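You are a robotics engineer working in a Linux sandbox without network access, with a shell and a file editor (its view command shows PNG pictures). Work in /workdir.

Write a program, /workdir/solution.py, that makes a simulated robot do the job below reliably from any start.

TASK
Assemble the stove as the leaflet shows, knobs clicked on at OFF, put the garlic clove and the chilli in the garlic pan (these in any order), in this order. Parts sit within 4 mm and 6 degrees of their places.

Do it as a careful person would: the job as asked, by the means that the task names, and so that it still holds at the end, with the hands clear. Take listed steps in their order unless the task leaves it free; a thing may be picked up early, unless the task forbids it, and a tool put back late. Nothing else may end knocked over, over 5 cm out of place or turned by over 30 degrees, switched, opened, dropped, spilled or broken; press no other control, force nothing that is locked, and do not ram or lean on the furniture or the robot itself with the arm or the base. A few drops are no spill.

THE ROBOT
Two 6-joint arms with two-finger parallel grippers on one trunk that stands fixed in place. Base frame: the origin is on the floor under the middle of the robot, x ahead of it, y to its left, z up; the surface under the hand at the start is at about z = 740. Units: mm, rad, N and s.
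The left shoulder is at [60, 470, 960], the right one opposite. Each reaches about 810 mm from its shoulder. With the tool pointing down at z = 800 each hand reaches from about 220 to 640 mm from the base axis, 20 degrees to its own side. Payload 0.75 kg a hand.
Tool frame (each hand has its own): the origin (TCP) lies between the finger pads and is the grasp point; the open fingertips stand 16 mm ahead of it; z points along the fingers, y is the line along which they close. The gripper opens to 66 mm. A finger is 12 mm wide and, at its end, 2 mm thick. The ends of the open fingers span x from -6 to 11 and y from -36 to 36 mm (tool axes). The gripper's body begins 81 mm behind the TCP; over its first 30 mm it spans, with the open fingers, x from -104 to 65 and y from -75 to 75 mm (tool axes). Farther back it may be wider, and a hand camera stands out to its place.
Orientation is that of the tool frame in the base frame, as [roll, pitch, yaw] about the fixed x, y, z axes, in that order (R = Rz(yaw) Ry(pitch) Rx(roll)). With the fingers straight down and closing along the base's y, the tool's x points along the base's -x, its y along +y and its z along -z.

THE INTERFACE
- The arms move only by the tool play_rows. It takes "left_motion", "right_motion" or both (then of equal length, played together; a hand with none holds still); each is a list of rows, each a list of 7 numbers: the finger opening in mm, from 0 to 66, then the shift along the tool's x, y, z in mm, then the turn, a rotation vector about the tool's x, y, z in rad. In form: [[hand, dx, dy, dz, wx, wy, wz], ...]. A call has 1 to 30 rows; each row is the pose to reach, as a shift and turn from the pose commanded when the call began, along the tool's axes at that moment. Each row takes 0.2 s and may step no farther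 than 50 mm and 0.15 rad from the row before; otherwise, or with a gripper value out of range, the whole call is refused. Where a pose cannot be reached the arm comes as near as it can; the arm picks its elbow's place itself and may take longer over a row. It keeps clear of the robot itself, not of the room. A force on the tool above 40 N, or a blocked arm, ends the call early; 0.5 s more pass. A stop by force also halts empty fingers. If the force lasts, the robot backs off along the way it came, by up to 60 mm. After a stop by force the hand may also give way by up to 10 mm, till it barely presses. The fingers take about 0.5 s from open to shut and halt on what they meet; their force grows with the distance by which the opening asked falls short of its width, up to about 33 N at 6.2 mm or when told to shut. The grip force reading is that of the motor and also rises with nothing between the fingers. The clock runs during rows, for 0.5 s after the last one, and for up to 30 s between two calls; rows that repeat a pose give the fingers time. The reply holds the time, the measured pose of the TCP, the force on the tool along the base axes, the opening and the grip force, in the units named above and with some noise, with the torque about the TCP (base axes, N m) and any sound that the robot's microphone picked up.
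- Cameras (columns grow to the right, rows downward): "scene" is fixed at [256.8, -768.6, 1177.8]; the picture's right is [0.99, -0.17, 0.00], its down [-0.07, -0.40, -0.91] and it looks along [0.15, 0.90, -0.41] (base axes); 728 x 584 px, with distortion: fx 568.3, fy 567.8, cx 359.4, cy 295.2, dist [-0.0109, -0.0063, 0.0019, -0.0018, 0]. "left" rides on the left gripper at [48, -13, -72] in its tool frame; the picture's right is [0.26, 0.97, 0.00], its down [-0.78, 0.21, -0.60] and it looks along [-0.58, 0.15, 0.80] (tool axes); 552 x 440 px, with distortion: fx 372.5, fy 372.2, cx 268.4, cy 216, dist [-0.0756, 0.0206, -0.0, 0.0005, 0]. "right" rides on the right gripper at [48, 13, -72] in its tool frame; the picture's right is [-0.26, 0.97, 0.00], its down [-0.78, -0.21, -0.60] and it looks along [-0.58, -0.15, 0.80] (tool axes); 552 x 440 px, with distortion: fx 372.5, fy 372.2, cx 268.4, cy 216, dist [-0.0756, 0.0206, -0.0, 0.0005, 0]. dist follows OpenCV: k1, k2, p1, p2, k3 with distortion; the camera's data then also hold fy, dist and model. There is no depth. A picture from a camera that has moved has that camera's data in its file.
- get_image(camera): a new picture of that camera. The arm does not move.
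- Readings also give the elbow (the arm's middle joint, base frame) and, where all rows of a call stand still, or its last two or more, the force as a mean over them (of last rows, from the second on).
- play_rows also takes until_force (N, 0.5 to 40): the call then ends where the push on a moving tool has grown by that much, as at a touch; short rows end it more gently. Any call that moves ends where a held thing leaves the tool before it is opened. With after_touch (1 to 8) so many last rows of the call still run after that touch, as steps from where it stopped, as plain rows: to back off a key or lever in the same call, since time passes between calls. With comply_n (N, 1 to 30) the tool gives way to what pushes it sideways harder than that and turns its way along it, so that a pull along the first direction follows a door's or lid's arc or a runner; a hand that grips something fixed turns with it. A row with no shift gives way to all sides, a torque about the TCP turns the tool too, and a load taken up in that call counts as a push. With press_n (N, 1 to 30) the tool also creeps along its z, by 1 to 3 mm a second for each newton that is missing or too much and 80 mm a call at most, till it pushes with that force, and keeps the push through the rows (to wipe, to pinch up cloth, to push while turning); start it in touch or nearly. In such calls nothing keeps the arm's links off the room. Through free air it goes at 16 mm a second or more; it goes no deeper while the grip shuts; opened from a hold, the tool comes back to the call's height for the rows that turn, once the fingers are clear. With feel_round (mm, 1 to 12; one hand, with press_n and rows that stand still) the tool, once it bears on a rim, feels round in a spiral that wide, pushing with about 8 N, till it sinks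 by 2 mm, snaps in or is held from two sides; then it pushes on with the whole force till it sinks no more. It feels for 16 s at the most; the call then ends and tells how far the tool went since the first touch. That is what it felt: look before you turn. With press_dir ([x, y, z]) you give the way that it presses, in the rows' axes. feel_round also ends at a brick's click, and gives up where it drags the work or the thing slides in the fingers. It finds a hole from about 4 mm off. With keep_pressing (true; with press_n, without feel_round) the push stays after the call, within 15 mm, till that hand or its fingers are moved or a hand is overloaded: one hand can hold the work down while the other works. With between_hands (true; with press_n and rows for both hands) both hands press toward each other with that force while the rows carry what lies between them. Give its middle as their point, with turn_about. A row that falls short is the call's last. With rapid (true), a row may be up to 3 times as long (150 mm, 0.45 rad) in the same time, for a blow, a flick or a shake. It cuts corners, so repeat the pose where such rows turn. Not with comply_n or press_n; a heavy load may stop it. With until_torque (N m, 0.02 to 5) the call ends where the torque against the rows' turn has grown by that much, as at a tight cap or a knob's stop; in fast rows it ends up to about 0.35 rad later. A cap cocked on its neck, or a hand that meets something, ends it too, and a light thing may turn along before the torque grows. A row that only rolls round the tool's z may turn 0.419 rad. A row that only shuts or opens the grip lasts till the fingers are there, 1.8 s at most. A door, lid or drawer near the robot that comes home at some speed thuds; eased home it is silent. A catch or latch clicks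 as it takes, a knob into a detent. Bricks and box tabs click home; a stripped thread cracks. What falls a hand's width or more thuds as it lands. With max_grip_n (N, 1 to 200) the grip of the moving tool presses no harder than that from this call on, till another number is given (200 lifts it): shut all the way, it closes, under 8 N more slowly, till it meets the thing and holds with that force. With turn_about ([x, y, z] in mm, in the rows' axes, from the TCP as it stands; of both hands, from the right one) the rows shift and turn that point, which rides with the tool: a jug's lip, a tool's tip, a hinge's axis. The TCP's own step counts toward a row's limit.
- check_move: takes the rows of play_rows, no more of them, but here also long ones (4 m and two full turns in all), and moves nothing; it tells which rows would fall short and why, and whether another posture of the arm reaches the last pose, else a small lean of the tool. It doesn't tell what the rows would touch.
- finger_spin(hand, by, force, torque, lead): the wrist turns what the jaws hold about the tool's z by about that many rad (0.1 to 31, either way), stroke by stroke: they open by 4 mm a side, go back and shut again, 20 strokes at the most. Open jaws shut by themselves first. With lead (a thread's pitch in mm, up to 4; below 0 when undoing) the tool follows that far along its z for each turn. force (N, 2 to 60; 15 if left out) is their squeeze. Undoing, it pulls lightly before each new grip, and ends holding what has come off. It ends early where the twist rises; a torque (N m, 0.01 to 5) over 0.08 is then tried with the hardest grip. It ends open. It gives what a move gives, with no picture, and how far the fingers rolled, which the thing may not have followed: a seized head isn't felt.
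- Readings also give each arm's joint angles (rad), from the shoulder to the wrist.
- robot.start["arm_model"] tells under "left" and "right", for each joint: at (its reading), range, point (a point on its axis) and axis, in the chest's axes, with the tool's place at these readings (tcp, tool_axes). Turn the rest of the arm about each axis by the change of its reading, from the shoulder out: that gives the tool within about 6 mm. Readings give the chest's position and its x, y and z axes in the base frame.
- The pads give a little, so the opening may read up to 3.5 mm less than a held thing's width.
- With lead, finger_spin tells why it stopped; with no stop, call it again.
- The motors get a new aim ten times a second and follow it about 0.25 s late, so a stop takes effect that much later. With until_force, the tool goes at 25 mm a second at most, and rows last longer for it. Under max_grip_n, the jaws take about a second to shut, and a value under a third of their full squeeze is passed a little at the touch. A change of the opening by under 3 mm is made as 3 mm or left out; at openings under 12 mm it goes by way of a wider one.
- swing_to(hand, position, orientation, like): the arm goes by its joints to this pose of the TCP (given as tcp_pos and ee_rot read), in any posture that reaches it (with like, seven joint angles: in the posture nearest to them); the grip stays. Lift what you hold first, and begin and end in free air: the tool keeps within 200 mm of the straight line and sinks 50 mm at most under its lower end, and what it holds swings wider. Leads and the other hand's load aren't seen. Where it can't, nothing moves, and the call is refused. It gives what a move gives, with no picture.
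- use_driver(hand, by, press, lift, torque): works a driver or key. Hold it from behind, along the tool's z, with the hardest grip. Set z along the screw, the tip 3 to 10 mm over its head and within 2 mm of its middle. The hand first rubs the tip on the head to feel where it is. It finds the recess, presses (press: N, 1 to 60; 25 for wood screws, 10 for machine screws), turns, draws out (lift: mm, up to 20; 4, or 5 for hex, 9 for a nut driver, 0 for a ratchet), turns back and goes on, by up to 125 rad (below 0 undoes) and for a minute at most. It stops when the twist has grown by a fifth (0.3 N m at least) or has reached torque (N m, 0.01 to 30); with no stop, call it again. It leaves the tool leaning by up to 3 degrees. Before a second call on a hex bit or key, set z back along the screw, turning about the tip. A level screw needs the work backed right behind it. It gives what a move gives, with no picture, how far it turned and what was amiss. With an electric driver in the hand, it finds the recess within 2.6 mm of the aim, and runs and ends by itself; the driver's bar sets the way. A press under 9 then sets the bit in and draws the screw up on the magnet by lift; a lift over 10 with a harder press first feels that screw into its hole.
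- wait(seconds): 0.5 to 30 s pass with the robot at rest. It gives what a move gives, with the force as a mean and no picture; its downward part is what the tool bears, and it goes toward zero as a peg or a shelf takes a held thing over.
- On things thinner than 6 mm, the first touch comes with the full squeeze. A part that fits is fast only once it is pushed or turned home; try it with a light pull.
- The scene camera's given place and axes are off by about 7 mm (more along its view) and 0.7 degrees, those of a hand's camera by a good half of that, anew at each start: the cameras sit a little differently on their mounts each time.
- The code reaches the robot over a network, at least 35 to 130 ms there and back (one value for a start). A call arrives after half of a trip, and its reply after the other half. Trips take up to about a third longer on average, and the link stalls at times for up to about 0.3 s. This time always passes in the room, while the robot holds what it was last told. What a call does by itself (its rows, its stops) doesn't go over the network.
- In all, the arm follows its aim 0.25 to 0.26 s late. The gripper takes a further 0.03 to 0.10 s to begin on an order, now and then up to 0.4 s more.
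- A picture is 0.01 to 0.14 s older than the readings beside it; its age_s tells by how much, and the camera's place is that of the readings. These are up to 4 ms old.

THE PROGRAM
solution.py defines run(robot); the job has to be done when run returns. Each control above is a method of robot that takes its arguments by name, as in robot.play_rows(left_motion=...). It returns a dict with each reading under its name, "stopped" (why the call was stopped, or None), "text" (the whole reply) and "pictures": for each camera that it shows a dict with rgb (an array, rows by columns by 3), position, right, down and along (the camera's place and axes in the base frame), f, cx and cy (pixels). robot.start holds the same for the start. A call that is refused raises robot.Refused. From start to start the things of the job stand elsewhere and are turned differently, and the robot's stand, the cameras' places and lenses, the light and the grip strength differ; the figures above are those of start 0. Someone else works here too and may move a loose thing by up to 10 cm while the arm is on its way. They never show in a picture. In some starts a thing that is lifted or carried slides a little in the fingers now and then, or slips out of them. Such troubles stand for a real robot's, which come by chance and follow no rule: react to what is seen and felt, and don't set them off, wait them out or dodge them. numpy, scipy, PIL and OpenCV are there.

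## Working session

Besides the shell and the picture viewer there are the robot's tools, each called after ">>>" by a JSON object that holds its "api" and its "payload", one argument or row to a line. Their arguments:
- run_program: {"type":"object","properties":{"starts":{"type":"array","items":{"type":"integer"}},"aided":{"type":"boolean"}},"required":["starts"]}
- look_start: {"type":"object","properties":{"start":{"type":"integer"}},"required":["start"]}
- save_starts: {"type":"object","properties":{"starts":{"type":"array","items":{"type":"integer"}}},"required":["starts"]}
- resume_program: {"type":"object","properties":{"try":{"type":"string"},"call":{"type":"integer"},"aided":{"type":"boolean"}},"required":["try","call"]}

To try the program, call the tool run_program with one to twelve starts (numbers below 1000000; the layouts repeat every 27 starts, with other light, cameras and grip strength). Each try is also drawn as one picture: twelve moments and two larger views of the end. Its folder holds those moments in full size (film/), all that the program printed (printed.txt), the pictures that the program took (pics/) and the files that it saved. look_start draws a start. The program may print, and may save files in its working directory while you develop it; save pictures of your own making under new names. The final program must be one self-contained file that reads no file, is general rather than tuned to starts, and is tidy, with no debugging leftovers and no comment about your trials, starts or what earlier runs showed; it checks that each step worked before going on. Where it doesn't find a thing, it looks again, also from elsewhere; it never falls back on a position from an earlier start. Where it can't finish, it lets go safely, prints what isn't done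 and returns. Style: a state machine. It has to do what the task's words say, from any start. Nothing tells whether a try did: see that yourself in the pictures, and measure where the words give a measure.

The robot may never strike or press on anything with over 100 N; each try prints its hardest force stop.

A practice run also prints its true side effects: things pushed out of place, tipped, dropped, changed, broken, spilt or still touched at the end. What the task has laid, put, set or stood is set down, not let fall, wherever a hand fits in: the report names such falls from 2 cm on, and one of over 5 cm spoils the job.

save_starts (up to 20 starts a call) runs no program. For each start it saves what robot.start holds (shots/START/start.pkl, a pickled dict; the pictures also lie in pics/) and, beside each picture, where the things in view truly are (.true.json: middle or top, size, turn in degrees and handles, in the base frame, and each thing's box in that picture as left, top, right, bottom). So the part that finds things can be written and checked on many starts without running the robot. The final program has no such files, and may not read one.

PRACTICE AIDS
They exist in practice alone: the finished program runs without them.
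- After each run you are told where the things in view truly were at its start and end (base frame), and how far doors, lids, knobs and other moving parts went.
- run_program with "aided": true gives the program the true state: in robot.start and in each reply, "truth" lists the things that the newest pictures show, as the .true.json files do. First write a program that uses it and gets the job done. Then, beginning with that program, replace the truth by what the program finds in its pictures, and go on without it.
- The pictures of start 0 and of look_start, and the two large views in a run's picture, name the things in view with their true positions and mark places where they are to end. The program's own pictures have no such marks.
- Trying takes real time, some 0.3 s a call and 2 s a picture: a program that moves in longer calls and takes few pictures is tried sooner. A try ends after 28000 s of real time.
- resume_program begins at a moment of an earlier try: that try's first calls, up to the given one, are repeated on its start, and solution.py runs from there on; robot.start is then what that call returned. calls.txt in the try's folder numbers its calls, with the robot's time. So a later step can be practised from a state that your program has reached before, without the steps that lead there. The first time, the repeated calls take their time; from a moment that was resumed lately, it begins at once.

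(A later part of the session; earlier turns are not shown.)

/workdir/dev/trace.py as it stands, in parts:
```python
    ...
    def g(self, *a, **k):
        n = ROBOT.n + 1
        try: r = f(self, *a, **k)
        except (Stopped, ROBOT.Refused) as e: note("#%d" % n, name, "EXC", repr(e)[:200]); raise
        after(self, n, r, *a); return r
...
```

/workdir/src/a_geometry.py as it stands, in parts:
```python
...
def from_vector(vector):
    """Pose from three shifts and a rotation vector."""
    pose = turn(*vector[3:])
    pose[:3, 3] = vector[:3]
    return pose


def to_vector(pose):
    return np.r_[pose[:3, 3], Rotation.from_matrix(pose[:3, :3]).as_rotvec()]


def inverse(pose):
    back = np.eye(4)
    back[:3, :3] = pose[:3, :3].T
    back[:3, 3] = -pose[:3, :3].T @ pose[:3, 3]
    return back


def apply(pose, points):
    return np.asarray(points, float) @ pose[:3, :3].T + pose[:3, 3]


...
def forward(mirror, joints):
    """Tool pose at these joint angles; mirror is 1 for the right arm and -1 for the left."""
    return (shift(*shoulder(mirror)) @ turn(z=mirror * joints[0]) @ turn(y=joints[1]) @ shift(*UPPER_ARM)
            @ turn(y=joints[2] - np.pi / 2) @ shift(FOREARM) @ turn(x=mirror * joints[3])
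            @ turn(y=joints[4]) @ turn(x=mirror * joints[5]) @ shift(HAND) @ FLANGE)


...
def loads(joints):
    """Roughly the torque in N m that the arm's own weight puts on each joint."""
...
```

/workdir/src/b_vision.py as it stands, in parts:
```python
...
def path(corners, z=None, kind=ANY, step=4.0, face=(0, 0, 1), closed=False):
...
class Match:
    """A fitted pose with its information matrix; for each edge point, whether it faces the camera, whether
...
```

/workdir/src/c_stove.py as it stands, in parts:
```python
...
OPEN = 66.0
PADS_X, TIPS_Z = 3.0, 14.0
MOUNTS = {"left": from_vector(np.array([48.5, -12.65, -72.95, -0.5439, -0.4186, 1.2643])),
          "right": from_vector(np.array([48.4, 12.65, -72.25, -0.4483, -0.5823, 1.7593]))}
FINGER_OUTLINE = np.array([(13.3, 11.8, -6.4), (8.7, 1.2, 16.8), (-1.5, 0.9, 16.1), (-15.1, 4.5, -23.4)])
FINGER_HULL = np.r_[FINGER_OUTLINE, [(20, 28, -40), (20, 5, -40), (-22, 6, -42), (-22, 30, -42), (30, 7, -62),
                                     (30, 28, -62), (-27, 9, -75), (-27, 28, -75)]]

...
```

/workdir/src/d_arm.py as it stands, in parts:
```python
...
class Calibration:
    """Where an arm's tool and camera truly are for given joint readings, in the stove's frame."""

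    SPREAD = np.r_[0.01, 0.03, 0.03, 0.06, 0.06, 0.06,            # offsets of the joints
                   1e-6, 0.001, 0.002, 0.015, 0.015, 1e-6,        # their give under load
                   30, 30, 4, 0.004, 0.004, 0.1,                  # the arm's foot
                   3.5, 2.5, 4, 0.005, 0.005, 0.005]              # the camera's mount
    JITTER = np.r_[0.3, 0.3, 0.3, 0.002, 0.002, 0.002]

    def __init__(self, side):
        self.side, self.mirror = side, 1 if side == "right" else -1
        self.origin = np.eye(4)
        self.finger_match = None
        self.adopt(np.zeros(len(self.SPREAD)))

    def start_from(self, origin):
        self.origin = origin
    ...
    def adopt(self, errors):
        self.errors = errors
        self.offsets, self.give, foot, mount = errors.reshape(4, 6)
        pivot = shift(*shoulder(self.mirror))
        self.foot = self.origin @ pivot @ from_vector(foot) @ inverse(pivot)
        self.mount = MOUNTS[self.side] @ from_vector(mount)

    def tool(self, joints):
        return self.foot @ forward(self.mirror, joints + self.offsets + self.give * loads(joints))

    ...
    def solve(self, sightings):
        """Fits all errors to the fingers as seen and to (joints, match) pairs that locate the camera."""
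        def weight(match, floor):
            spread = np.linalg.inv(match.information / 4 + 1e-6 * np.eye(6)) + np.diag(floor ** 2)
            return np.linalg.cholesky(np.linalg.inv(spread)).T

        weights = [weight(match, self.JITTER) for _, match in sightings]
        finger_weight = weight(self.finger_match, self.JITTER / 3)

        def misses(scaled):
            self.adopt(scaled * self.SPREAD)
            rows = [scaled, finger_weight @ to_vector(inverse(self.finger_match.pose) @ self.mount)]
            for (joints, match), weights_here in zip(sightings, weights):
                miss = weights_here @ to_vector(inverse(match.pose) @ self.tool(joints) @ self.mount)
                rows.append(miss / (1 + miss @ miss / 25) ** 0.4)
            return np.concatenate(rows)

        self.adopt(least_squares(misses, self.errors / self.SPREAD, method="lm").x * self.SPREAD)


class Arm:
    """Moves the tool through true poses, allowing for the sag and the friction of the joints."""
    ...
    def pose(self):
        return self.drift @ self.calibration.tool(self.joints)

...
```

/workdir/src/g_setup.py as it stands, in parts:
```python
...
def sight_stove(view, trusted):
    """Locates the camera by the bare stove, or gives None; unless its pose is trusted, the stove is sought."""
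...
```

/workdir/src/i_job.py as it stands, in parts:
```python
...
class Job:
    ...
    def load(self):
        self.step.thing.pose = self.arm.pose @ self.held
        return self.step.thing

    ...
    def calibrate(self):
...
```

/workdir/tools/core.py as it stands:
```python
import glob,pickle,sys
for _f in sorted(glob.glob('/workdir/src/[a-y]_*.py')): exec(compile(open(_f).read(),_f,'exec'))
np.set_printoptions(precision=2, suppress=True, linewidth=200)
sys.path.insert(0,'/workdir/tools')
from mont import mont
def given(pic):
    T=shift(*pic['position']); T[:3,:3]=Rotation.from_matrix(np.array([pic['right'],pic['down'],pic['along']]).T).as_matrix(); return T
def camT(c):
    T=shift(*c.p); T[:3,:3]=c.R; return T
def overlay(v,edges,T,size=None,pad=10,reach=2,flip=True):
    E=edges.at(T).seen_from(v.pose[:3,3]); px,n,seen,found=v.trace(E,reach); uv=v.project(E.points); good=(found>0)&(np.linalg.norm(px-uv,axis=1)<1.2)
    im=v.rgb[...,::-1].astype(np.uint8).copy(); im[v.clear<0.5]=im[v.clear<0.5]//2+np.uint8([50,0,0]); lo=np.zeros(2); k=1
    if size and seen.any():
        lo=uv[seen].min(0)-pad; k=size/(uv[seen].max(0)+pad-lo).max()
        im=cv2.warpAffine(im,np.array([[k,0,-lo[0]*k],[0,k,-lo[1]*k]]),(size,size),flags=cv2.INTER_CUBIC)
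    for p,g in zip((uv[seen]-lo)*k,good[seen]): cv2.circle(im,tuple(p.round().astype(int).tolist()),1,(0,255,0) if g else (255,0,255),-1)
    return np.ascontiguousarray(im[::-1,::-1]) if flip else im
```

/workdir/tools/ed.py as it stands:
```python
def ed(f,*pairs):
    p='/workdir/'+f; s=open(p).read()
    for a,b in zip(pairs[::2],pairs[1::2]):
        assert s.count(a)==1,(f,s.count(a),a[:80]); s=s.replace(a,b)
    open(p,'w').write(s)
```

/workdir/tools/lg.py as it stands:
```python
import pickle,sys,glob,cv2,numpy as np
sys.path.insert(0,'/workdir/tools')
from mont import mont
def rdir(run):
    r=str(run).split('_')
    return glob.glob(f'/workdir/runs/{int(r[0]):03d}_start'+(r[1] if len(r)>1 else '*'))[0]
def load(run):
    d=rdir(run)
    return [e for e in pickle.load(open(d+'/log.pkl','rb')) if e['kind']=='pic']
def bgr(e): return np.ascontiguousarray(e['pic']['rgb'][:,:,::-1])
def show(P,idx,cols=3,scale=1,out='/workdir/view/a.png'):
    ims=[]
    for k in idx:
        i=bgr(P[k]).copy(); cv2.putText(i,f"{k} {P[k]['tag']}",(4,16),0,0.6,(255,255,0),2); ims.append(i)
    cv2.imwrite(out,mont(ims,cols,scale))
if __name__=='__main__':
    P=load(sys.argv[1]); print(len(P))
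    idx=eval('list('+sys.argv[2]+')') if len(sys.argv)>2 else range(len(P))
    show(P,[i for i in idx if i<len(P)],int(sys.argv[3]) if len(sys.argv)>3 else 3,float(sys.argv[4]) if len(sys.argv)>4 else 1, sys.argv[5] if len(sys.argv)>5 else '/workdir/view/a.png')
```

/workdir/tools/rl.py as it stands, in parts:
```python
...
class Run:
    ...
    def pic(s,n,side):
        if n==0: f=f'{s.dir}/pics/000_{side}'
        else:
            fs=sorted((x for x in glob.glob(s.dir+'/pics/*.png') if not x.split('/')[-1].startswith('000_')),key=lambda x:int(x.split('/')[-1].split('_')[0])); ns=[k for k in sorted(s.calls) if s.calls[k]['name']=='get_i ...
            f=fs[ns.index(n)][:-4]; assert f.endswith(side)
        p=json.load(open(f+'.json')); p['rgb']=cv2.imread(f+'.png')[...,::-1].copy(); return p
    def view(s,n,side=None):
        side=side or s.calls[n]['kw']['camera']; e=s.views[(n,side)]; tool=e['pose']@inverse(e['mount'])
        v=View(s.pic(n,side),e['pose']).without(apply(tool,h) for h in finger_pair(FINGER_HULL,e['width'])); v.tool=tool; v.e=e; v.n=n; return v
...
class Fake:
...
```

>>> {"api": "run_program", "payload": {
  "starts": [18,34,66],
  "aided": true
}}

```text
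start 18: the program ran to its end; ended at 174 s after 81 calls; force stops 0; side effects: none; picture: runs/015_start18/film.png
truly, at the start (base frame, mm): table stove body middle [373.0, 140.0, 780.0], turned -84.0 degrees; drip bowl middle [580.0, -225.0, 757.0], turned -90.0 degrees; large burner head middle [283.0, -180.0, 766.0], turned -90.0 degrees; large burner cap middle [385.0, -342.0, 749.0], turned -90.0 degrees; pan support middle [561.0, 532.0, 761.0], turned -93.0 degrees; drip bowl middle [408.0, -225.0, 757.0], turned -90.0 degrees; small burner head middle [620.0, -345.0, 766.0], turned -90.0 degrees; small burner cap middle [283.0, -260.0, 749.0], turned -90.0 degrees; pan support middle [353.0, 543.0, 761.0], turned -93.0 degrees; stirring spoon middle [531.0, -408.0, 757.0], turned -90.0 degrees; garlic pan middle [663.0, 57.0, 770.0], turned -92.0 degrees; stove knob middle [283.0, -335.0, 756.0], turned -65.0 degrees; stove knob middle [283.0, -400.0, 756.0], turned -130.0 degrees; garlic clove middle [456.0, -345.0, 753.0], turned -20.0 degrees; pan top [665.0, 121.0, 744.0], turned -92.0 degrees; chilli middle [541.0, -344.0, 752.0], turned 5.0 degrees
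truly, at the end (base frame, mm): table stove body middle [373.0, 140.0, 780.0], turned -84.0 degrees; drip bowl middle [580.0, -225.0, 757.0], turned -90.0 degrees; large burner head middle [283.0, -180.0, 766.0], turned -90.0 degrees; large burner cap middle [385.0, -342.0, 749.0], turned -90.0 degrees; pan support middle [561.0, 532.0, 761.0], turned -93.0 degrees; drip bowl middle [408.0, -225.0, 757.0], turned -90.0 degrees; small burner head middle [620.0, -345.0, 766.0], turned -90.0 degrees; small burner cap middle [283.0, -260.0, 749.0], turned -90.0 degrees; pan support middle [353.0, 543.0, 761.0], turned -93.0 degrees; stirring spoon middle [531.0, -408.0, 757.0], turned -90.0 degrees; garlic pan middle [663.0, 57.0, 770.0], turned -92.0 degrees; stove knob middle [283.0, -335.0, 756.0], turned -65.0 degrees; stove knob middle [283.0, -400.0, 756.0], turned -130.0 degrees; garlic clove middle [456.0, -345.0, 753.0], turned -20.0 degrees; chilli middle [541.0, -344.0, 752.0], turned 5.0 degrees; burner parts tray middle [455.0, -290.0, 746.0], turned -90.0 degrees

start 34: the program ran to its end; ended at 176 s after 81 calls; force stops 0; side effects: none; picture: runs/015_start34/film.png
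truly, at the start (base frame, mm): table stove body middle [411.0, 295.0, 780.0], turned -95.0 degrees; drip bowl middle [631.0, -91.0, 757.0], turned -94.0 degrees; large burner head middle [338.0, -25.0, 766.0], turned -94.0 degrees; large burner cap middle [428.0, -194.0, 749.0], turned -94.0 degrees; pan support middle [609.0, 678.0, 761.0], turned -91.0 degrees; drip bowl middle [459.0, -79.0, 757.0], turned -94.0 degrees; small burner head middle [662.0, -214.0, 766.0], turned -94.0 degrees; small burner cap middle [332.0, -105.0, 749.0], turned -94.0 degrees; pan support middle [401.0, 681.0, 761.0], turned -91.0 degrees; stirring spoon middle [568.0, -270.0, 757.0], turned -94.0 degrees; garlic pan middle [714.0, 210.0, 770.0], turned -89.0 degrees; stove knob middle [327.0, -179.0, 756.0], turned -69.0 degrees; stove knob middle [322.0, -244.0, 756.0], turned -134.0 degrees; garlic clove middle [498.0, -202.0, 753.0], turned -24.0 degrees; pan top [713.0, 274.0, 744.0], turned -89.0 degrees; chilli middle [583.0, -207.0, 752.0], turned 1.0 degrees
truly, at the end (base frame, mm): table stove body middle [411.0, 295.0, 780.0], turned -95.0 degrees; drip bowl middle [631.0, -91.0, 757.0], turned -94.0 degrees; large burner head middle [338.0, -25.0, 766.0], turned -94.0 degrees; large burner cap middle [428.0, -194.0, 749.0], turned -94.0 degrees; pan support middle [609.0, 678.0, 761.0], turned -91.0 degrees; drip bowl middle [459.0, -79.0, 757.0], turned -94.0 degrees; small burner head middle [662.0, -214.0, 766.0], turned -94.0 degrees; small burner cap middle [332.0, -105.0, 749.0], turned -94.0 degrees; pan support middle [401.0, 681.0, 761.0], turned -91.0 degrees; stirring spoon middle [568.0, -270.0, 757.0], turned -94.0 degrees; garlic pan middle [714.0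, 210.0, 770.0], turned -89.0 degrees; stove knob middle [327.0, -179.0, 756.0], turned -69.0 degrees; stove knob middle [322.0, -244.0, 756.0], turned -134.0 degrees; garlic clove middle [498.0, -202.0, 753.0], turned -24.0 degrees; dishcloth middle [414.0, -503.0, 753.0], its own corners [[555.0, -469.0, 741.0], [495.0, -614.0, 741.0], [299.0, -498.0, 741.0], [350.0, -342.0, 741.0]], 41% lying open; burner parts tray middle [502.0, -147.0, 746.0], turned -94.0 degrees

start 66: the program ran to its end; ended at 174 s after 81 calls; force stops 0; side effects: none; picture: runs/015_start66/film.png
truly, at the start (base frame, mm): table stove body middle [359.0, 227.0, 780.0], turned -91.0 degrees; drip bowl middle [580.0, -125.0, 757.0], turned -90.0 degrees; large burner head middle [283.0, -80.0, 766.0], turned -90.0 degrees; large burner cap middle [385.0, -242.0, 749.0], turned -90.0 degrees; pan support middle [563.0, 610.0, 761.0], turned -92.0 degrees; drip bowl middle [408.0, -125.0, 757.0], turned -90.0 degrees; small burner head middle [620.0, -245.0, 766.0], turned -90.0 degrees; small burner cap middle [283.0, -160.0, 749.0], turned -90.0 degrees; pan support middle [355.0, 620.0, 761.0], turned -92.0 degrees; stirring spoon middle [531.0, -308.0, 757.0], turned -90.0 degrees; garlic pan middle [659.0, 186.0, 770.0], turned -89.0 degrees; stove knob middle [283.0, -235.0, 756.0], turned -65.0 degrees; stove knob middle [283.0, -300.0, 756.0], turned -130.0 degrees; garlic clove middle [456.0, -245.0, 753.0], turned -20.0 degrees; pan top [657.0, 250.0, 744.0], turned -89.0 degrees; chilli middle [541.0, -243.0, 752.0], turned 5.0 degrees
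truly, at the end (base frame, mm): table stove body middle [359.0, 227.0, 780.0], turned -91.0 degrees; drip bowl middle [580.0, -125.0, 757.0], turned -90.0 degrees; large burner head middle [283.0, -80.0, 766.0], turned -90.0 degrees; large burner cap middle [385.0, -242.0, 749.0], turned -90.0 degrees; pan support middle [563.0, 610.0, 761.0], turned -92.0 degrees; drip bowl middle [408.0, -125.0, 757.0], turned -90.0 degrees; small burner head middle [620.0, -245.0, 766.0], turned -90.0 degrees; small burner cap middle [283.0, -160.0, 749.0], turned -90.0 degrees; pan support middle [355.0, 620.0, 761.0], turned -92.0 degrees; stirring spoon middle [531.0, -308.0, 757.0], turned -90.0 degrees; garlic pan middle [659.0, 186.0, 770.0], turned -89.0 degrees; stove knob middle [283.0, -235.0, 756.0], turned -65.0 degrees; stove knob middle [283.0, -300.0, 756.0], turned -130.0 degrees; garlic clove middle [456.0, -245.0, 753.0], turned -20.0 degrees; pan top [657.0, 250.0, 744.0], turned -89.0 degrees; dishcloth middle [364.0, -553.0, 753.0], its own corners [[505.0, -519.0, 741.0], [445.0, -665.0, 741.0], [249.0, -548.0, 741.0], [300.0, -392.0, 741.0]], 41% lying open
```

```bash
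cd /workdir/tools && cat > t34.py <<'EOF'
from rl import *
import os
def data(rn,side):
    f=f'/workdir/view/sight_{rn}_{side}.pkl'
    r=Run(rn); a=Arm(Fake(r.start),side); ks=[k for k,s in sorted(r.views) if s==side]
    c=a.calibration; c.origin=r.views[(ks[-1],side)]['foot']; c.adopt(c.errors)
    if not os.path.exists(f):
        shots=[(r.pic(k,side),r.views[(k,side)]['joints']) for k in ks]
        calibrate(a,shots)
        S=[(k,j,sight_stove(a.view(p,j),True)) for k,(p,j) in zip(ks,shots)]
        pickle.dump((c.finger_match.__dict__,[(k,j,m.__dict__) for k,j,m in S if m]),open(f,'wb'))
    fm,S=pickle.load(open(f,'rb'))
    def M(d): m=Match.__new__(Match); m.__dict__=d; return m
    c.finger_match=M(fm); c.adopt(np.zeros(24))
    return a,[(k,j,M(m)) for k,j,m in S]
def res(c,j,m):
    p=m.pose[:3,3]+m.pose[:3,2]*(810-m.pose[2,3])/m.pose[2,2]; q=apply(inverse(m.pose),p); T=c.tool(j)@c.mount
    tip=apply(inverse(c.mount),[3,0,14])
    return apply(T,q)-p, apply(T,tip)-apply(m.pose,tip)
if __name__=='__main__':
  for rn in sys.argv[1:]:
    for side in ('right','left'):
        a,S=data(rn,side); c=a.calibration
        c.solve([(j,m) for k,j,m in S if k<40]); e1=c.errors.copy(); R1=[res(c,j,m)[0] for k,j,m in S]
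        c.solve([(j,m) for k,j,m in S]); R2=[res(c,j,m)[0] for k,j,m in S]
        print(rn,side,'fing',to_vector(inverse(MOUNTS[side])@c.finger_match.pose)[:3],'\n   ',e1[:12]*1e3,e1[18:21],'\n   ',c.errors[:12]*1e3,c.errors[18:21])
        print('    few:',' '.join('%.1f:%.1f'%(j[5],np.linalg.norm(x[:2])) for (k,j,m),x in zip(S,R1)))
        print('    all:',' '.join('%.1f:%.1f'%(j[5],np.linalg.norm(x[:2])) for (k,j,m),x in zip(S,R2)))
EOF
python3 t34.py 15_18 15_34 15_66
```

```text
15_18 right fing [-5.01 -0.36 -6.94] 
    [ -0.   -10.27  -1.9   47.22 -40.03 -12.09  -0.     0.55   1.11 -18.7   -0.58   0.  ] [-5.27 -0.44 -6.7 ] 
    [ -0.01   1.91  -7.05  47.32 -38.5  -12.1    0.    -0.16   0.36 -10.52  -5.32   0.  ] [-5.32 -0.87 -6.1 ]
    few: 0.1:0.6 -0.8:0.8 1.1:0.6 0.6:0.8 -1.2:0.6 0.0:0.5 -2.0:0.2 2.6:3.7 1.8:4.1 1.5:3.3 -1.8:1.9 -2.0:3.6 -2.7:4.1 -2.3:3.0 -1.4:4.5 1.7:2.7 2.3:3.2
    all: 0.1:0.2 -0.8:0.6 1.1:1.0 0.6:0.8 -1.2:0.2 0.0:0.2 -2.0:1.2 2.6:0.7 1.8:1.5 1.5:0.6 -1.8:0.8 -2.0:0.9 -2.7:1.1 -2.3:0.8 -1.4:1.5 1.7:1.3 2.3:0.5
15_18 left fing [-0.1  -0.15  0.26] 
    [ 0.   -3.42 -7.53 -1.02 48.78 25.21 -0.    0.22 -0.2  -1.74 -9.02  0.  ] [-0.37 -0.08  0.36] 
    [  0.01 -18.49   1.86   0.05  45.9   25.     0.     0.77  -0.55  -6.49  -7.05  -0.  ] [-0.58  0.    0.74]
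    few: 1.0:0.3 0.5:0.1 0.5:0.1 0.8:0.1 -0.5:0.2 0.0:0.3 -1.2:0.2 1.1:0.6 -0.6:0.2 0.0:0.4 -2.7:0.7 -2.4:0.4 -1.3:0.8 1.8:1.3 1.9:0.8 2.5:0.7 2.1:1.1 2.2:1.6 -2.4:0.9 -2.2:0.2
    all: 1.0:0.6 0.5:0.3 0.5:0.3 0.8:0.2 -0.5:0.4 0.0:0.3 -1.2:0.4 1.1:0.6 -0.6:0.4 0.0:0.2 -2.7:0.8 -2.4:0.3 -1.3:0.3 1.8:0.5 1.9:0.2 2.5:0.3 2.1:0.4 2.2:0.5 -2.4:0.4 -2.2:0.4
15_34 right fing [ 0.26 -2.76 -0.06] 
    [ -0.   -15.99  -2.14  44.19   2.45 -17.8    0.     0.88   0.75 -29.81  -0.38  -0.  ] [ 0.31 -2.88  0.17] 
    [ -0.01 -12.     0.44  44.98   3.7  -19.96  -0.     0.27   0.75  -8.18   4.45   0.  ] [ 0.43 -3.37  0.67]
    few: 0.0:0.6 -0.7:0.6 0.9:0.6 0.5:0.6 -1.2:0.3 0.0:0.3 -1.3:0.5 2.4:4.5 2.2:4.3 0.8:0.7 -1.3:0.8 -2.2:5.3 -2.5:5.1 -2.4:4.4 -1.0:0.7 1.3:1.1 2.4:3.8
    all: 0.0:0.3 -0.7:0.5 0.9:0.8 0.5:0.7 -1.2:0.9 0.0:0.5 -1.3:2.2 2.4:0.6 2.2:0.7 0.8:0.7 -1.3:0.8 -2.2:1.1 -2.5:1.4 -2.4:0.9 -1.0:1.1 1.3:0.7 2.4:0.8
15_34 left fing [-2.03  4.09 -4.35] 
    [  0.01   1.19 -13.46 -23.25 -56.35  64.64   0.     0.42  -0.11   3.01  -8.93   0.  ] [-2.16  3.71 -4.18] 
    [  0.01 -12.46  -6.86 -21.91 -57.49  62.62  -0.     0.68  -0.24  -5.69  -8.44  -0.  ] [-2.38  3.65 -3.69]
    few: 0.9:0.1 0.5:0.2 0.5:0.1 0.7:0.3 -0.4:0.2 0.1:0.5 -1.3:0.3 1.1:0.8 -0.7:0.6 0.0:0.2 -2.7:0.9 -2.5:1.1 -1.2:0.6 1.9:1.5 1.9:0.9 2.6:1.7 2.1:1.2 2.2:2.0 -2.4:1.5 -2.3:0.7
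    all: 0.9:0.4 0.5:0.1 0.5:0.5 0.7:0.4 -0.4:0.4 0.1:0.8 -1.3:0.4 1.1:0.7 -0.7:0.7 0.0:0.3 -2.7:0.4 -2.5:0.2 -1.2:0.4 1.9:0.4 1.9:0.1 2.6:1.3 2.1:0.2 2.2:0.8 -2.4:0.4 -2.3:0.2
15_66 right fing [ 0.8   5.36 -2.87] 
    [ -0.02   2.44 -15.1   18.12 -58.99 -73.29   0.    -0.23   0.21 -10.95  -4.42   0.  ] [ 0.92  5.32 -2.65] 
    [ -0.03   6.37 -15.65  17.82 -58.2  -74.73  -0.    -0.1   -0.9   -7.5   -6.74   0.  ] [ 0.99  5.09 -2.45]
    few: 0.1:0.2 -0.7:0.4 1.0:0.5 0.5:0.3 -1.1:0.5 0.0:0.4 -1.8:0.2 2.6:1.4 1.6:1.3 1.3:0.8 -1.5:3.9 -1.9:2.0 -2.5:6.4 -2.4:0.8 -1.7:1.8 1.4:1.0 2.5:1.4
    all: 0.1:0.2 -0.7:0.3 1.0:0.4 0.5:0.3 -1.1:0.6 0.0:0.1 -1.8:0.7 2.6:0.5 1.6:0.8 1.3:0.6 -1.5:2.6 -1.9:0.5 -2.5:5.0 -2.4:0.6 -1.7:0.2 1.4:0.9 2.5:0.3
15_66 left fing [-2.69  2.46 -9.57] 
    [ -0.     0.28  -9.89 -24.3   42.35  37.16  -0.     0.26  -0.3    8.58  -8.72  -0.  ] [-2.63  1.92 -9.25] 
    [  0.04 -23.95   5.52 -23.42  35.5   40.59  -0.     1.1    0.4   -0.98  -6.63   0.  ] [-2.51  1.89 -8.39]
    few: 1.1:0.2 0.5:0.1 0.5:0.3 0.7:0.1 -0.4:0.4 0.1:0.2 -1.3:1.4 1.0:1.4 -0.7:0.7 0.0:0.8 -2.7:2.4 -2.5:3.0 -1.2:0.3 2.0:2.6 1.9:2.3 2.6:2.4 2.1:2.6 2.3:3.6 -2.5:3.5 -2.2:1.7
    all: 1.1:0.3 0.5:0.3 0.5:0.5 0.7:0.4 -0.4:0.3 0.1:1.7 -1.3:0.6 1.0:1.2 -0.7:0.6 0.0:0.7 -2.7:0.4 -2.5:0.4 -1.2:1.1 2.0:0.6 1.9:0.7 2.6:1.4 2.1:0.7 2.3:0.8 -2.5:0.3 -2.2:0.4
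```

```bash
cd /workdir/tools && cat > t35.py <<'EOF'
from t34 import *
D=[]
for rn in ('15_18','15_34','15_66'):
    r=Run(rn)
    for side in ('right','left'):
        a,S=data(rn,side); c=a.calibration; c.solve([(j,m) for k,j,m in S])
        D.append((rn,side,c,S))
def weight(match, floor):
    return np.linalg.cholesky(np.linalg.inv(np.linalg.inv(match.information / 4 + 1e-6 * np.eye(6)) + np.diag(floor ** 2))).T
def feats(c,j):
    q=j+c.offsets; L=loads(q); T=forward(c.mirror,q); g=T[:3,:3].T@[0,0,-1.0]; l6=c.mirror*g[1]
    return dict(L=L,g=g,l6=l6)
EXT={'none':(0,lambda c,j,f,p:(np.zeros(6),np.zeros(6))),
 'l6':(1,lambda c,j,f,p:(np.r_[0,0,0,0,0,p[0]*.01*f['l6']],np.zeros(6))),
 'sgn4':(1,lambda c,j,f,p:(np.r_[0,0,0,p[0]*.003*np.tanh(f['L'][3]/.03),0,0],np.zeros(6))),
 'sgn5':(1,lambda c,j,f,p:(np.r_[0,0,0,0,p[0]*.003*np.tanh(f['L'][4]/.03),0],np.zeros(6))),
 'gain':(6,lambda c,j,f,p:(p*.005*(j-[1,0,1.4,0,1.3,0]),np.zeros(6))),
 'flange':(4,lambda c,j,f,p:(np.zeros(6),np.r_[p[0],p[1],0,p[2]*.005,p[3]*.005,0])),
 'flangeT':(2,lambda c,j,f,p:(np.zeros(6),np.r_[p[0],p[1],0,0,0,0])),
 'ecc6':(2,lambda c,j,f,p:(np.r_[0,0,0,0,0,.005*(p[0]*np.sin(j[5])+p[1]*np.cos(j[5]))],np.zeros(6))),
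 'cm':(2,lambda c,j,f,p:(np.r_[0,0,0,.003*p[0]*np.sin(j[5]),.003*p[1]*np.cos(j[5]),0],np.zeros(6))),
}
for name,(k,fn) in EXT.items():
    out=[];tot=0
    for rn,side,c,S in D:
        W=[weight(m,c.JITTER) for _,_,m in S]; FW=weight(c.finger_match,c.JITTER/3); e0=c.errors.copy()
        def miss(x):
            c.adopt(x[:24]*c.SPREAD); rows=[x[:24],x[24:]/3,FW@to_vector(inverse(c.finger_match.pose)@c.mount)]
            for (_,j,m),w in zip(S,W):
                dq,dt=fn(c,j,feats(c,j),x[24:]); e=w@to_vector(inverse(m.pose)@c.tool(j+dq)@from_vector(dt)@c.mount); rows.append(e/(1+e@e/25)**.4)
            return np.concatenate(rows)
        s=least_squares(miss,np.r_[e0/c.SPREAD,np.zeros(k)],method='lm'); c.adopt(e0); tot+=2*s.cost
        out.append('%.0f%s'%(2*s.cost,np.round(s.x[24:],1) if k else ''))
    print(name,'%.0f'%tot,' '.join(out),flush=True)
EOF
python3 t35.py
```

```text
none 393 71 28 78 45 66 105
l6 392 71[0.5] 28[0.7] 78[-0.] 45[-0.2] 66[-1.1] 105[1.3]
sgn4 389 71[0.] 27[0.2] 77[-0.5] 44[0.3] 66[-0.2] 104[0.4]
sgn5 391 71[-0.] 28[0.] 77[-1.] 44[-0.1] 66[0.] 105[0.]
gain 317 52[-1.6 -0.7 -1.5  0.3 -0.2 -0. ] 23[-0.4  0.1 -0.7  0.8 -0.5 -0. ] 55[-1.9 -1.2 -1.7  0.4 -0.3 -0.1] 39[-0.5  0.1 -0.9  0.8 -0.6 -0.1] 55[-1.5  0.  -0.4 -0.2  0.3 -0.1] 93[-0.7 -0.2 -1.3  0.4 -1.1 -0.1]
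flange 175 28[-2.  -0.2 -1.2 -0.5] 16[-0.8  0.1 -0.7  1.2] 18[-2.5  0.2  0.1 -0.9] 27[-1.1  0.1 -0.5 -0.4] 60[-0.8  0.2 -0.3  0.1] 25[-2.3  1.1  0.5 -0.4]
flangeT 184 31[-2.1 -0.1] 19[-0.7  0.1] 19[-2.5  0.2] 28[-1.1  0.2] 60[-0.8  0.2] 26[-2.3  1.1]
ecc6 391 70[ 0.2 -0.2] 28[ 0. -0.] 78[0. 0.] 45[-0. -0.] 66[ 0.1 -0.1] 105[-0.1  0.1]
cm 256 43[-2.4 -1.9] 24[-0.7 -0.8] 36[-2.9 -2.5] 32[-1.4 -1.5] 63[-0.8 -0.5] 58[-2.9 -3. ]
```

```bash
cd /workdir/tools && cat > e1.py <<'EOF'
from ed import ed
ed('src/c_stove.py',
'PADS_X, TIPS_Z = 3.0, 14.0','PADS_X, TIPS_Z = 1.8, 14.0',
'[48.5, -12.65, -72.95','[47.2, -12.65, -72.95',
'[48.4, 12.65, -72.25','[47.1, 12.65, -72.25',
'[(13.3, 11.8, -6.4), (8.7, 1.2, 16.8), (-1.5, 0.9, 16.1), (-15.1, 4.5, -23.4)]','[(12.0, 11.8, -6.4), (7.4, 1.2, 16.8), (-2.8, 0.9, 16.1), (-16.4, 4.5, -23.4)]',
'''[(20, 28, -40), (20, 5, -40), (-22, 6, -42), (-22, 30, -42), (30, 7, -62),
                                     (30, 28, -62), (-27, 9, -75), (-27, 28, -75)]''','''[(19, 28, -40), (19, 5, -40), (-23, 6, -42), (-23, 30, -42), (29, 7, -62),
                                     (29, 28, -62), (-28, 9, -75), (-28, 28, -75)]''')
ed('src/d_arm.py',
'1e-6, 0.001, 0.002, 0.015, 0.015, 1e-6,        #','1e-6, 0.001, 0.001, 0.005, 0.005, 1e-6,        #',
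'''    JITTER = np.r_[0.3, 0.3, 0.3, 0.002, 0.002, 0.002]
''','''    GIVE = np.r_[0, 0.0003, 0, -0.005, -0.005, 0]
    JITTER = np.r_[0.3, 0.3, 0.3, 0.002, 0.002, 0.002]
    FINGER_JITTER = np.r_[0.7, 0.3, 0.3, 0.0007, 0.0007, 0.0007]
''',
'''        self.offsets, self.give, foot, mount = errors.reshape(4, 6)
''','''        self.offsets, give, foot, mount = errors.reshape(4, 6)
        self.give = self.GIVE + give
''',
'self.JITTER / 3)','self.FINGER_JITTER)')
EOF
python3 e1.py; rm ../view/sight_*; python3 t34.py 15_18 15_34 15_66
```

```text
15_18 right fing [-5.01 -0.36 -6.94] 
    [  0.02  -5.92  -1.83  47.63 -40.36  -9.87   0.    -0.05   0.33  -2.81   1.41  -0.  ] [-4.89 -0.52 -6.53] 
    [  0.02   1.09  -5.31  47.34 -39.96  -8.68  -0.    -0.49   0.05  -4.57  -0.98   0.  ] [-5.27 -0.44 -6.02]
    few: 0.1:0.2 -0.8:0.6 1.1:0.9 0.6:0.6 -1.2:0.4 0.0:0.4 -2.0:0.7 2.6:1.4 1.8:2.4 1.5:1.5 -1.8:0.7 -2.0:1.1 -2.7:1.6 -2.3:0.7 -1.4:1.7 1.7:1.5 2.3:0.7
    all: 0.1:0.1 -0.8:0.5 1.1:0.8 0.6:0.5 -1.2:0.2 0.0:0.2 -2.0:1.1 2.6:0.3 1.8:1.1 1.5:0.3 -1.8:0.5 -2.0:0.3 -2.7:0.5 -2.3:0.1 -1.4:0.8 1.7:0.9 2.3:0.5
15_18 left fing [-0.1  -0.15  0.26] 
    [ 0.02 -8.54 -4.   -0.19 47.43 26.78 -0.    0.13 -0.05 -0.57 -1.75 -0.  ] [ 0.09 -0.    0.25] 
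    [  0.02 -12.83  -0.43   0.01  45.    25.77   0.     0.29  -0.25  -0.61  -0.92  -0.  ] [-0.26 -0.2   0.41]
    few: 1.0:0.2 0.5:0.2 0.5:0.0 0.8:0.4 -0.5:0.3 0.0:0.2 -1.2:0.4 1.1:0.3 -0.6:0.1 0.0:0.3 -2.7:0.4 -2.4:0.7 -1.3:0.8 1.8:1.0 1.9:0.8 2.5:0.7 2.1:0.9 2.2:0.5 -2.4:0.5 -2.2:0.6
    all: 1.0:0.5 0.5:0.2 0.5:0.1 0.8:0.2 -0.5:0.4 0.0:0.3 -1.2:0.2 1.1:0.4 -0.6:0.4 0.0:0.2 -2.7:0.4 -2.4:0.4 -1.3:0.3 1.8:0.5 1.9:0.5 2.5:0.1 2.1:0.7 2.2:0.4 -2.4:0.4 -2.2:0.3
15_34 right fing [ 0.26 -2.76 -0.06] 
    [  0.01 -14.23   2.81  45.4    3.09 -17.09   0.     0.25   0.21  -4.91  -0.03   0.  ] [ 0.56 -2.98  0.43] 
    [  0.01 -13.6    4.12  45.31   2.75 -17.44   0.     0.01   0.28  -3.6    0.47  -0.  ] [ 0.73 -2.78  0.81]
    few: 0.0:0.3 -0.7:0.4 0.9:0.8 0.5:0.3 -1.2:0.6 0.0:0.3 -1.3:0.8 2.4:1.3 2.2:1.0 0.8:0.8 -1.3:0.5 -2.2:1.5 -2.5:1.9 -2.4:1.4 -1.0:0.6 1.3:0.9 2.4:1.1
    all: 0.0:0.2 -0.7:0.1 0.9:0.4 0.5:0.3 -1.2:0.8 0.0:0.2 -1.3:1.1 2.4:0.1 2.2:0.3 0.8:0.3 -1.3:0.3 -2.2:0.3 -2.5:0.8 -2.4:0.2 -1.0:0.5 1.3:0.4 2.4:0.2
15_34 left fing [-2.03  4.09 -4.35] 
    [  0.02  -0.22 -11.15 -23.04 -57.24  65.45   0.     0.    -0.21   0.54  -2.5   -0.  ] [-1.78  3.78 -4.22] 
    [  0.01  -6.53  -8.52 -22.   -57.34  63.66  -0.     0.23  -0.41  -0.59  -1.51   0.  ] [-2.16  3.62 -3.97]
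    few: 0.9:0.3 0.5:0.1 0.5:0.2 0.7:0.3 -0.4:0.1 0.1:0.4 -1.3:0.3 1.1:0.4 -0.7:0.5 0.0:0.3 -2.7:0.5 -2.5:0.1 -1.2:0.5 1.9:0.6 1.9:0.4 2.6:0.8 2.1:0.6 2.2:0.8 -2.4:0.3 -2.3:0.2
    all: 0.9:0.4 0.5:0.1 0.5:0.3 0.7:0.3 -0.4:0.0 0.1:0.7 -1.3:0.3 1.1:0.5 -0.7:0.4 0.0:0.3 -2.7:0.5 -2.5:0.3 -1.2:0.4 1.9:0.5 1.9:0.3 2.6:0.8 2.1:0.4 2.2:0.5 -2.4:0.3 -2.3:0.2
15_66 right fing [ 0.8   5.36 -2.87] 
    [  0.01   6.23 -16.49  17.94 -59.59 -70.97  -0.    -0.83   0.01  -0.69  -0.24  -0.  ] [ 1.01  5.23 -2.59] 
    [ -0.     6.64 -16.89  17.81 -59.45 -71.81   0.    -0.49  -0.44  -2.17  -2.07   0.  ] [ 1.01  4.97 -2.57]
    few: 0.1:0.1 -0.7:0.3 1.0:0.5 0.5:0.2 -1.1:0.5 0.0:0.3 -1.8:0.4 2.6:0.6 1.6:0.8 1.3:0.2 -1.5:3.1 -1.9:0.5 -2.5:4.6 -2.4:0.9 -1.7:0.8 1.4:0.9 2.5:0.4
    all: 0.1:0.1 -0.7:0.2 1.0:0.4 0.5:0.2 -1.1:0.5 0.0:0.1 -1.8:0.4 2.6:0.7 1.6:0.7 1.3:0.5 -1.5:2.4 -1.9:0.1 -2.5:4.5 -2.4:0.9 -1.7:0.3 1.4:0.8 2.5:0.6
15_66 left fing [-2.69  2.46 -9.57] 
    [  0.01  -0.46  -7.74 -23.96  40.51  38.05   0.    -0.18  -0.09   1.56  -2.39   0.  ] [-1.86  2.23 -9.15] 
    [  0.03 -13.86   2.72 -23.65  36.25  39.83  -0.     0.33  -0.23   0.94  -1.03  -0.  ] [-1.82  2.53 -8.43]
    few: 1.1:0.1 0.5:0.1 0.5:0.2 0.7:0.2 -0.4:0.1 0.1:0.2 -1.3:0.6 1.0:0.7 -0.7:0.4 0.0:0.6 -2.7:0.7 -2.5:1.3 -1.2:0.5 2.0:1.2 1.9:0.8 2.6:0.9 2.1:0.9 2.3:1.7 -2.5:1.7 -2.2:0.5
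    all: 1.1:0.2 0.5:0.1 0.5:0.2 0.7:0.2 -0.4:0.3 0.1:0.8 -1.3:0.2 1.0:0.4 -0.7:0.2 0.0:0.4 -2.7:0.2 -2.5:0.1 -1.2:0.4 2.0:0.3 1.9:0.1 2.6:0.6 2.1:0.2 2.3:0.4 -2.5:0.2 -2.2:0.1
```

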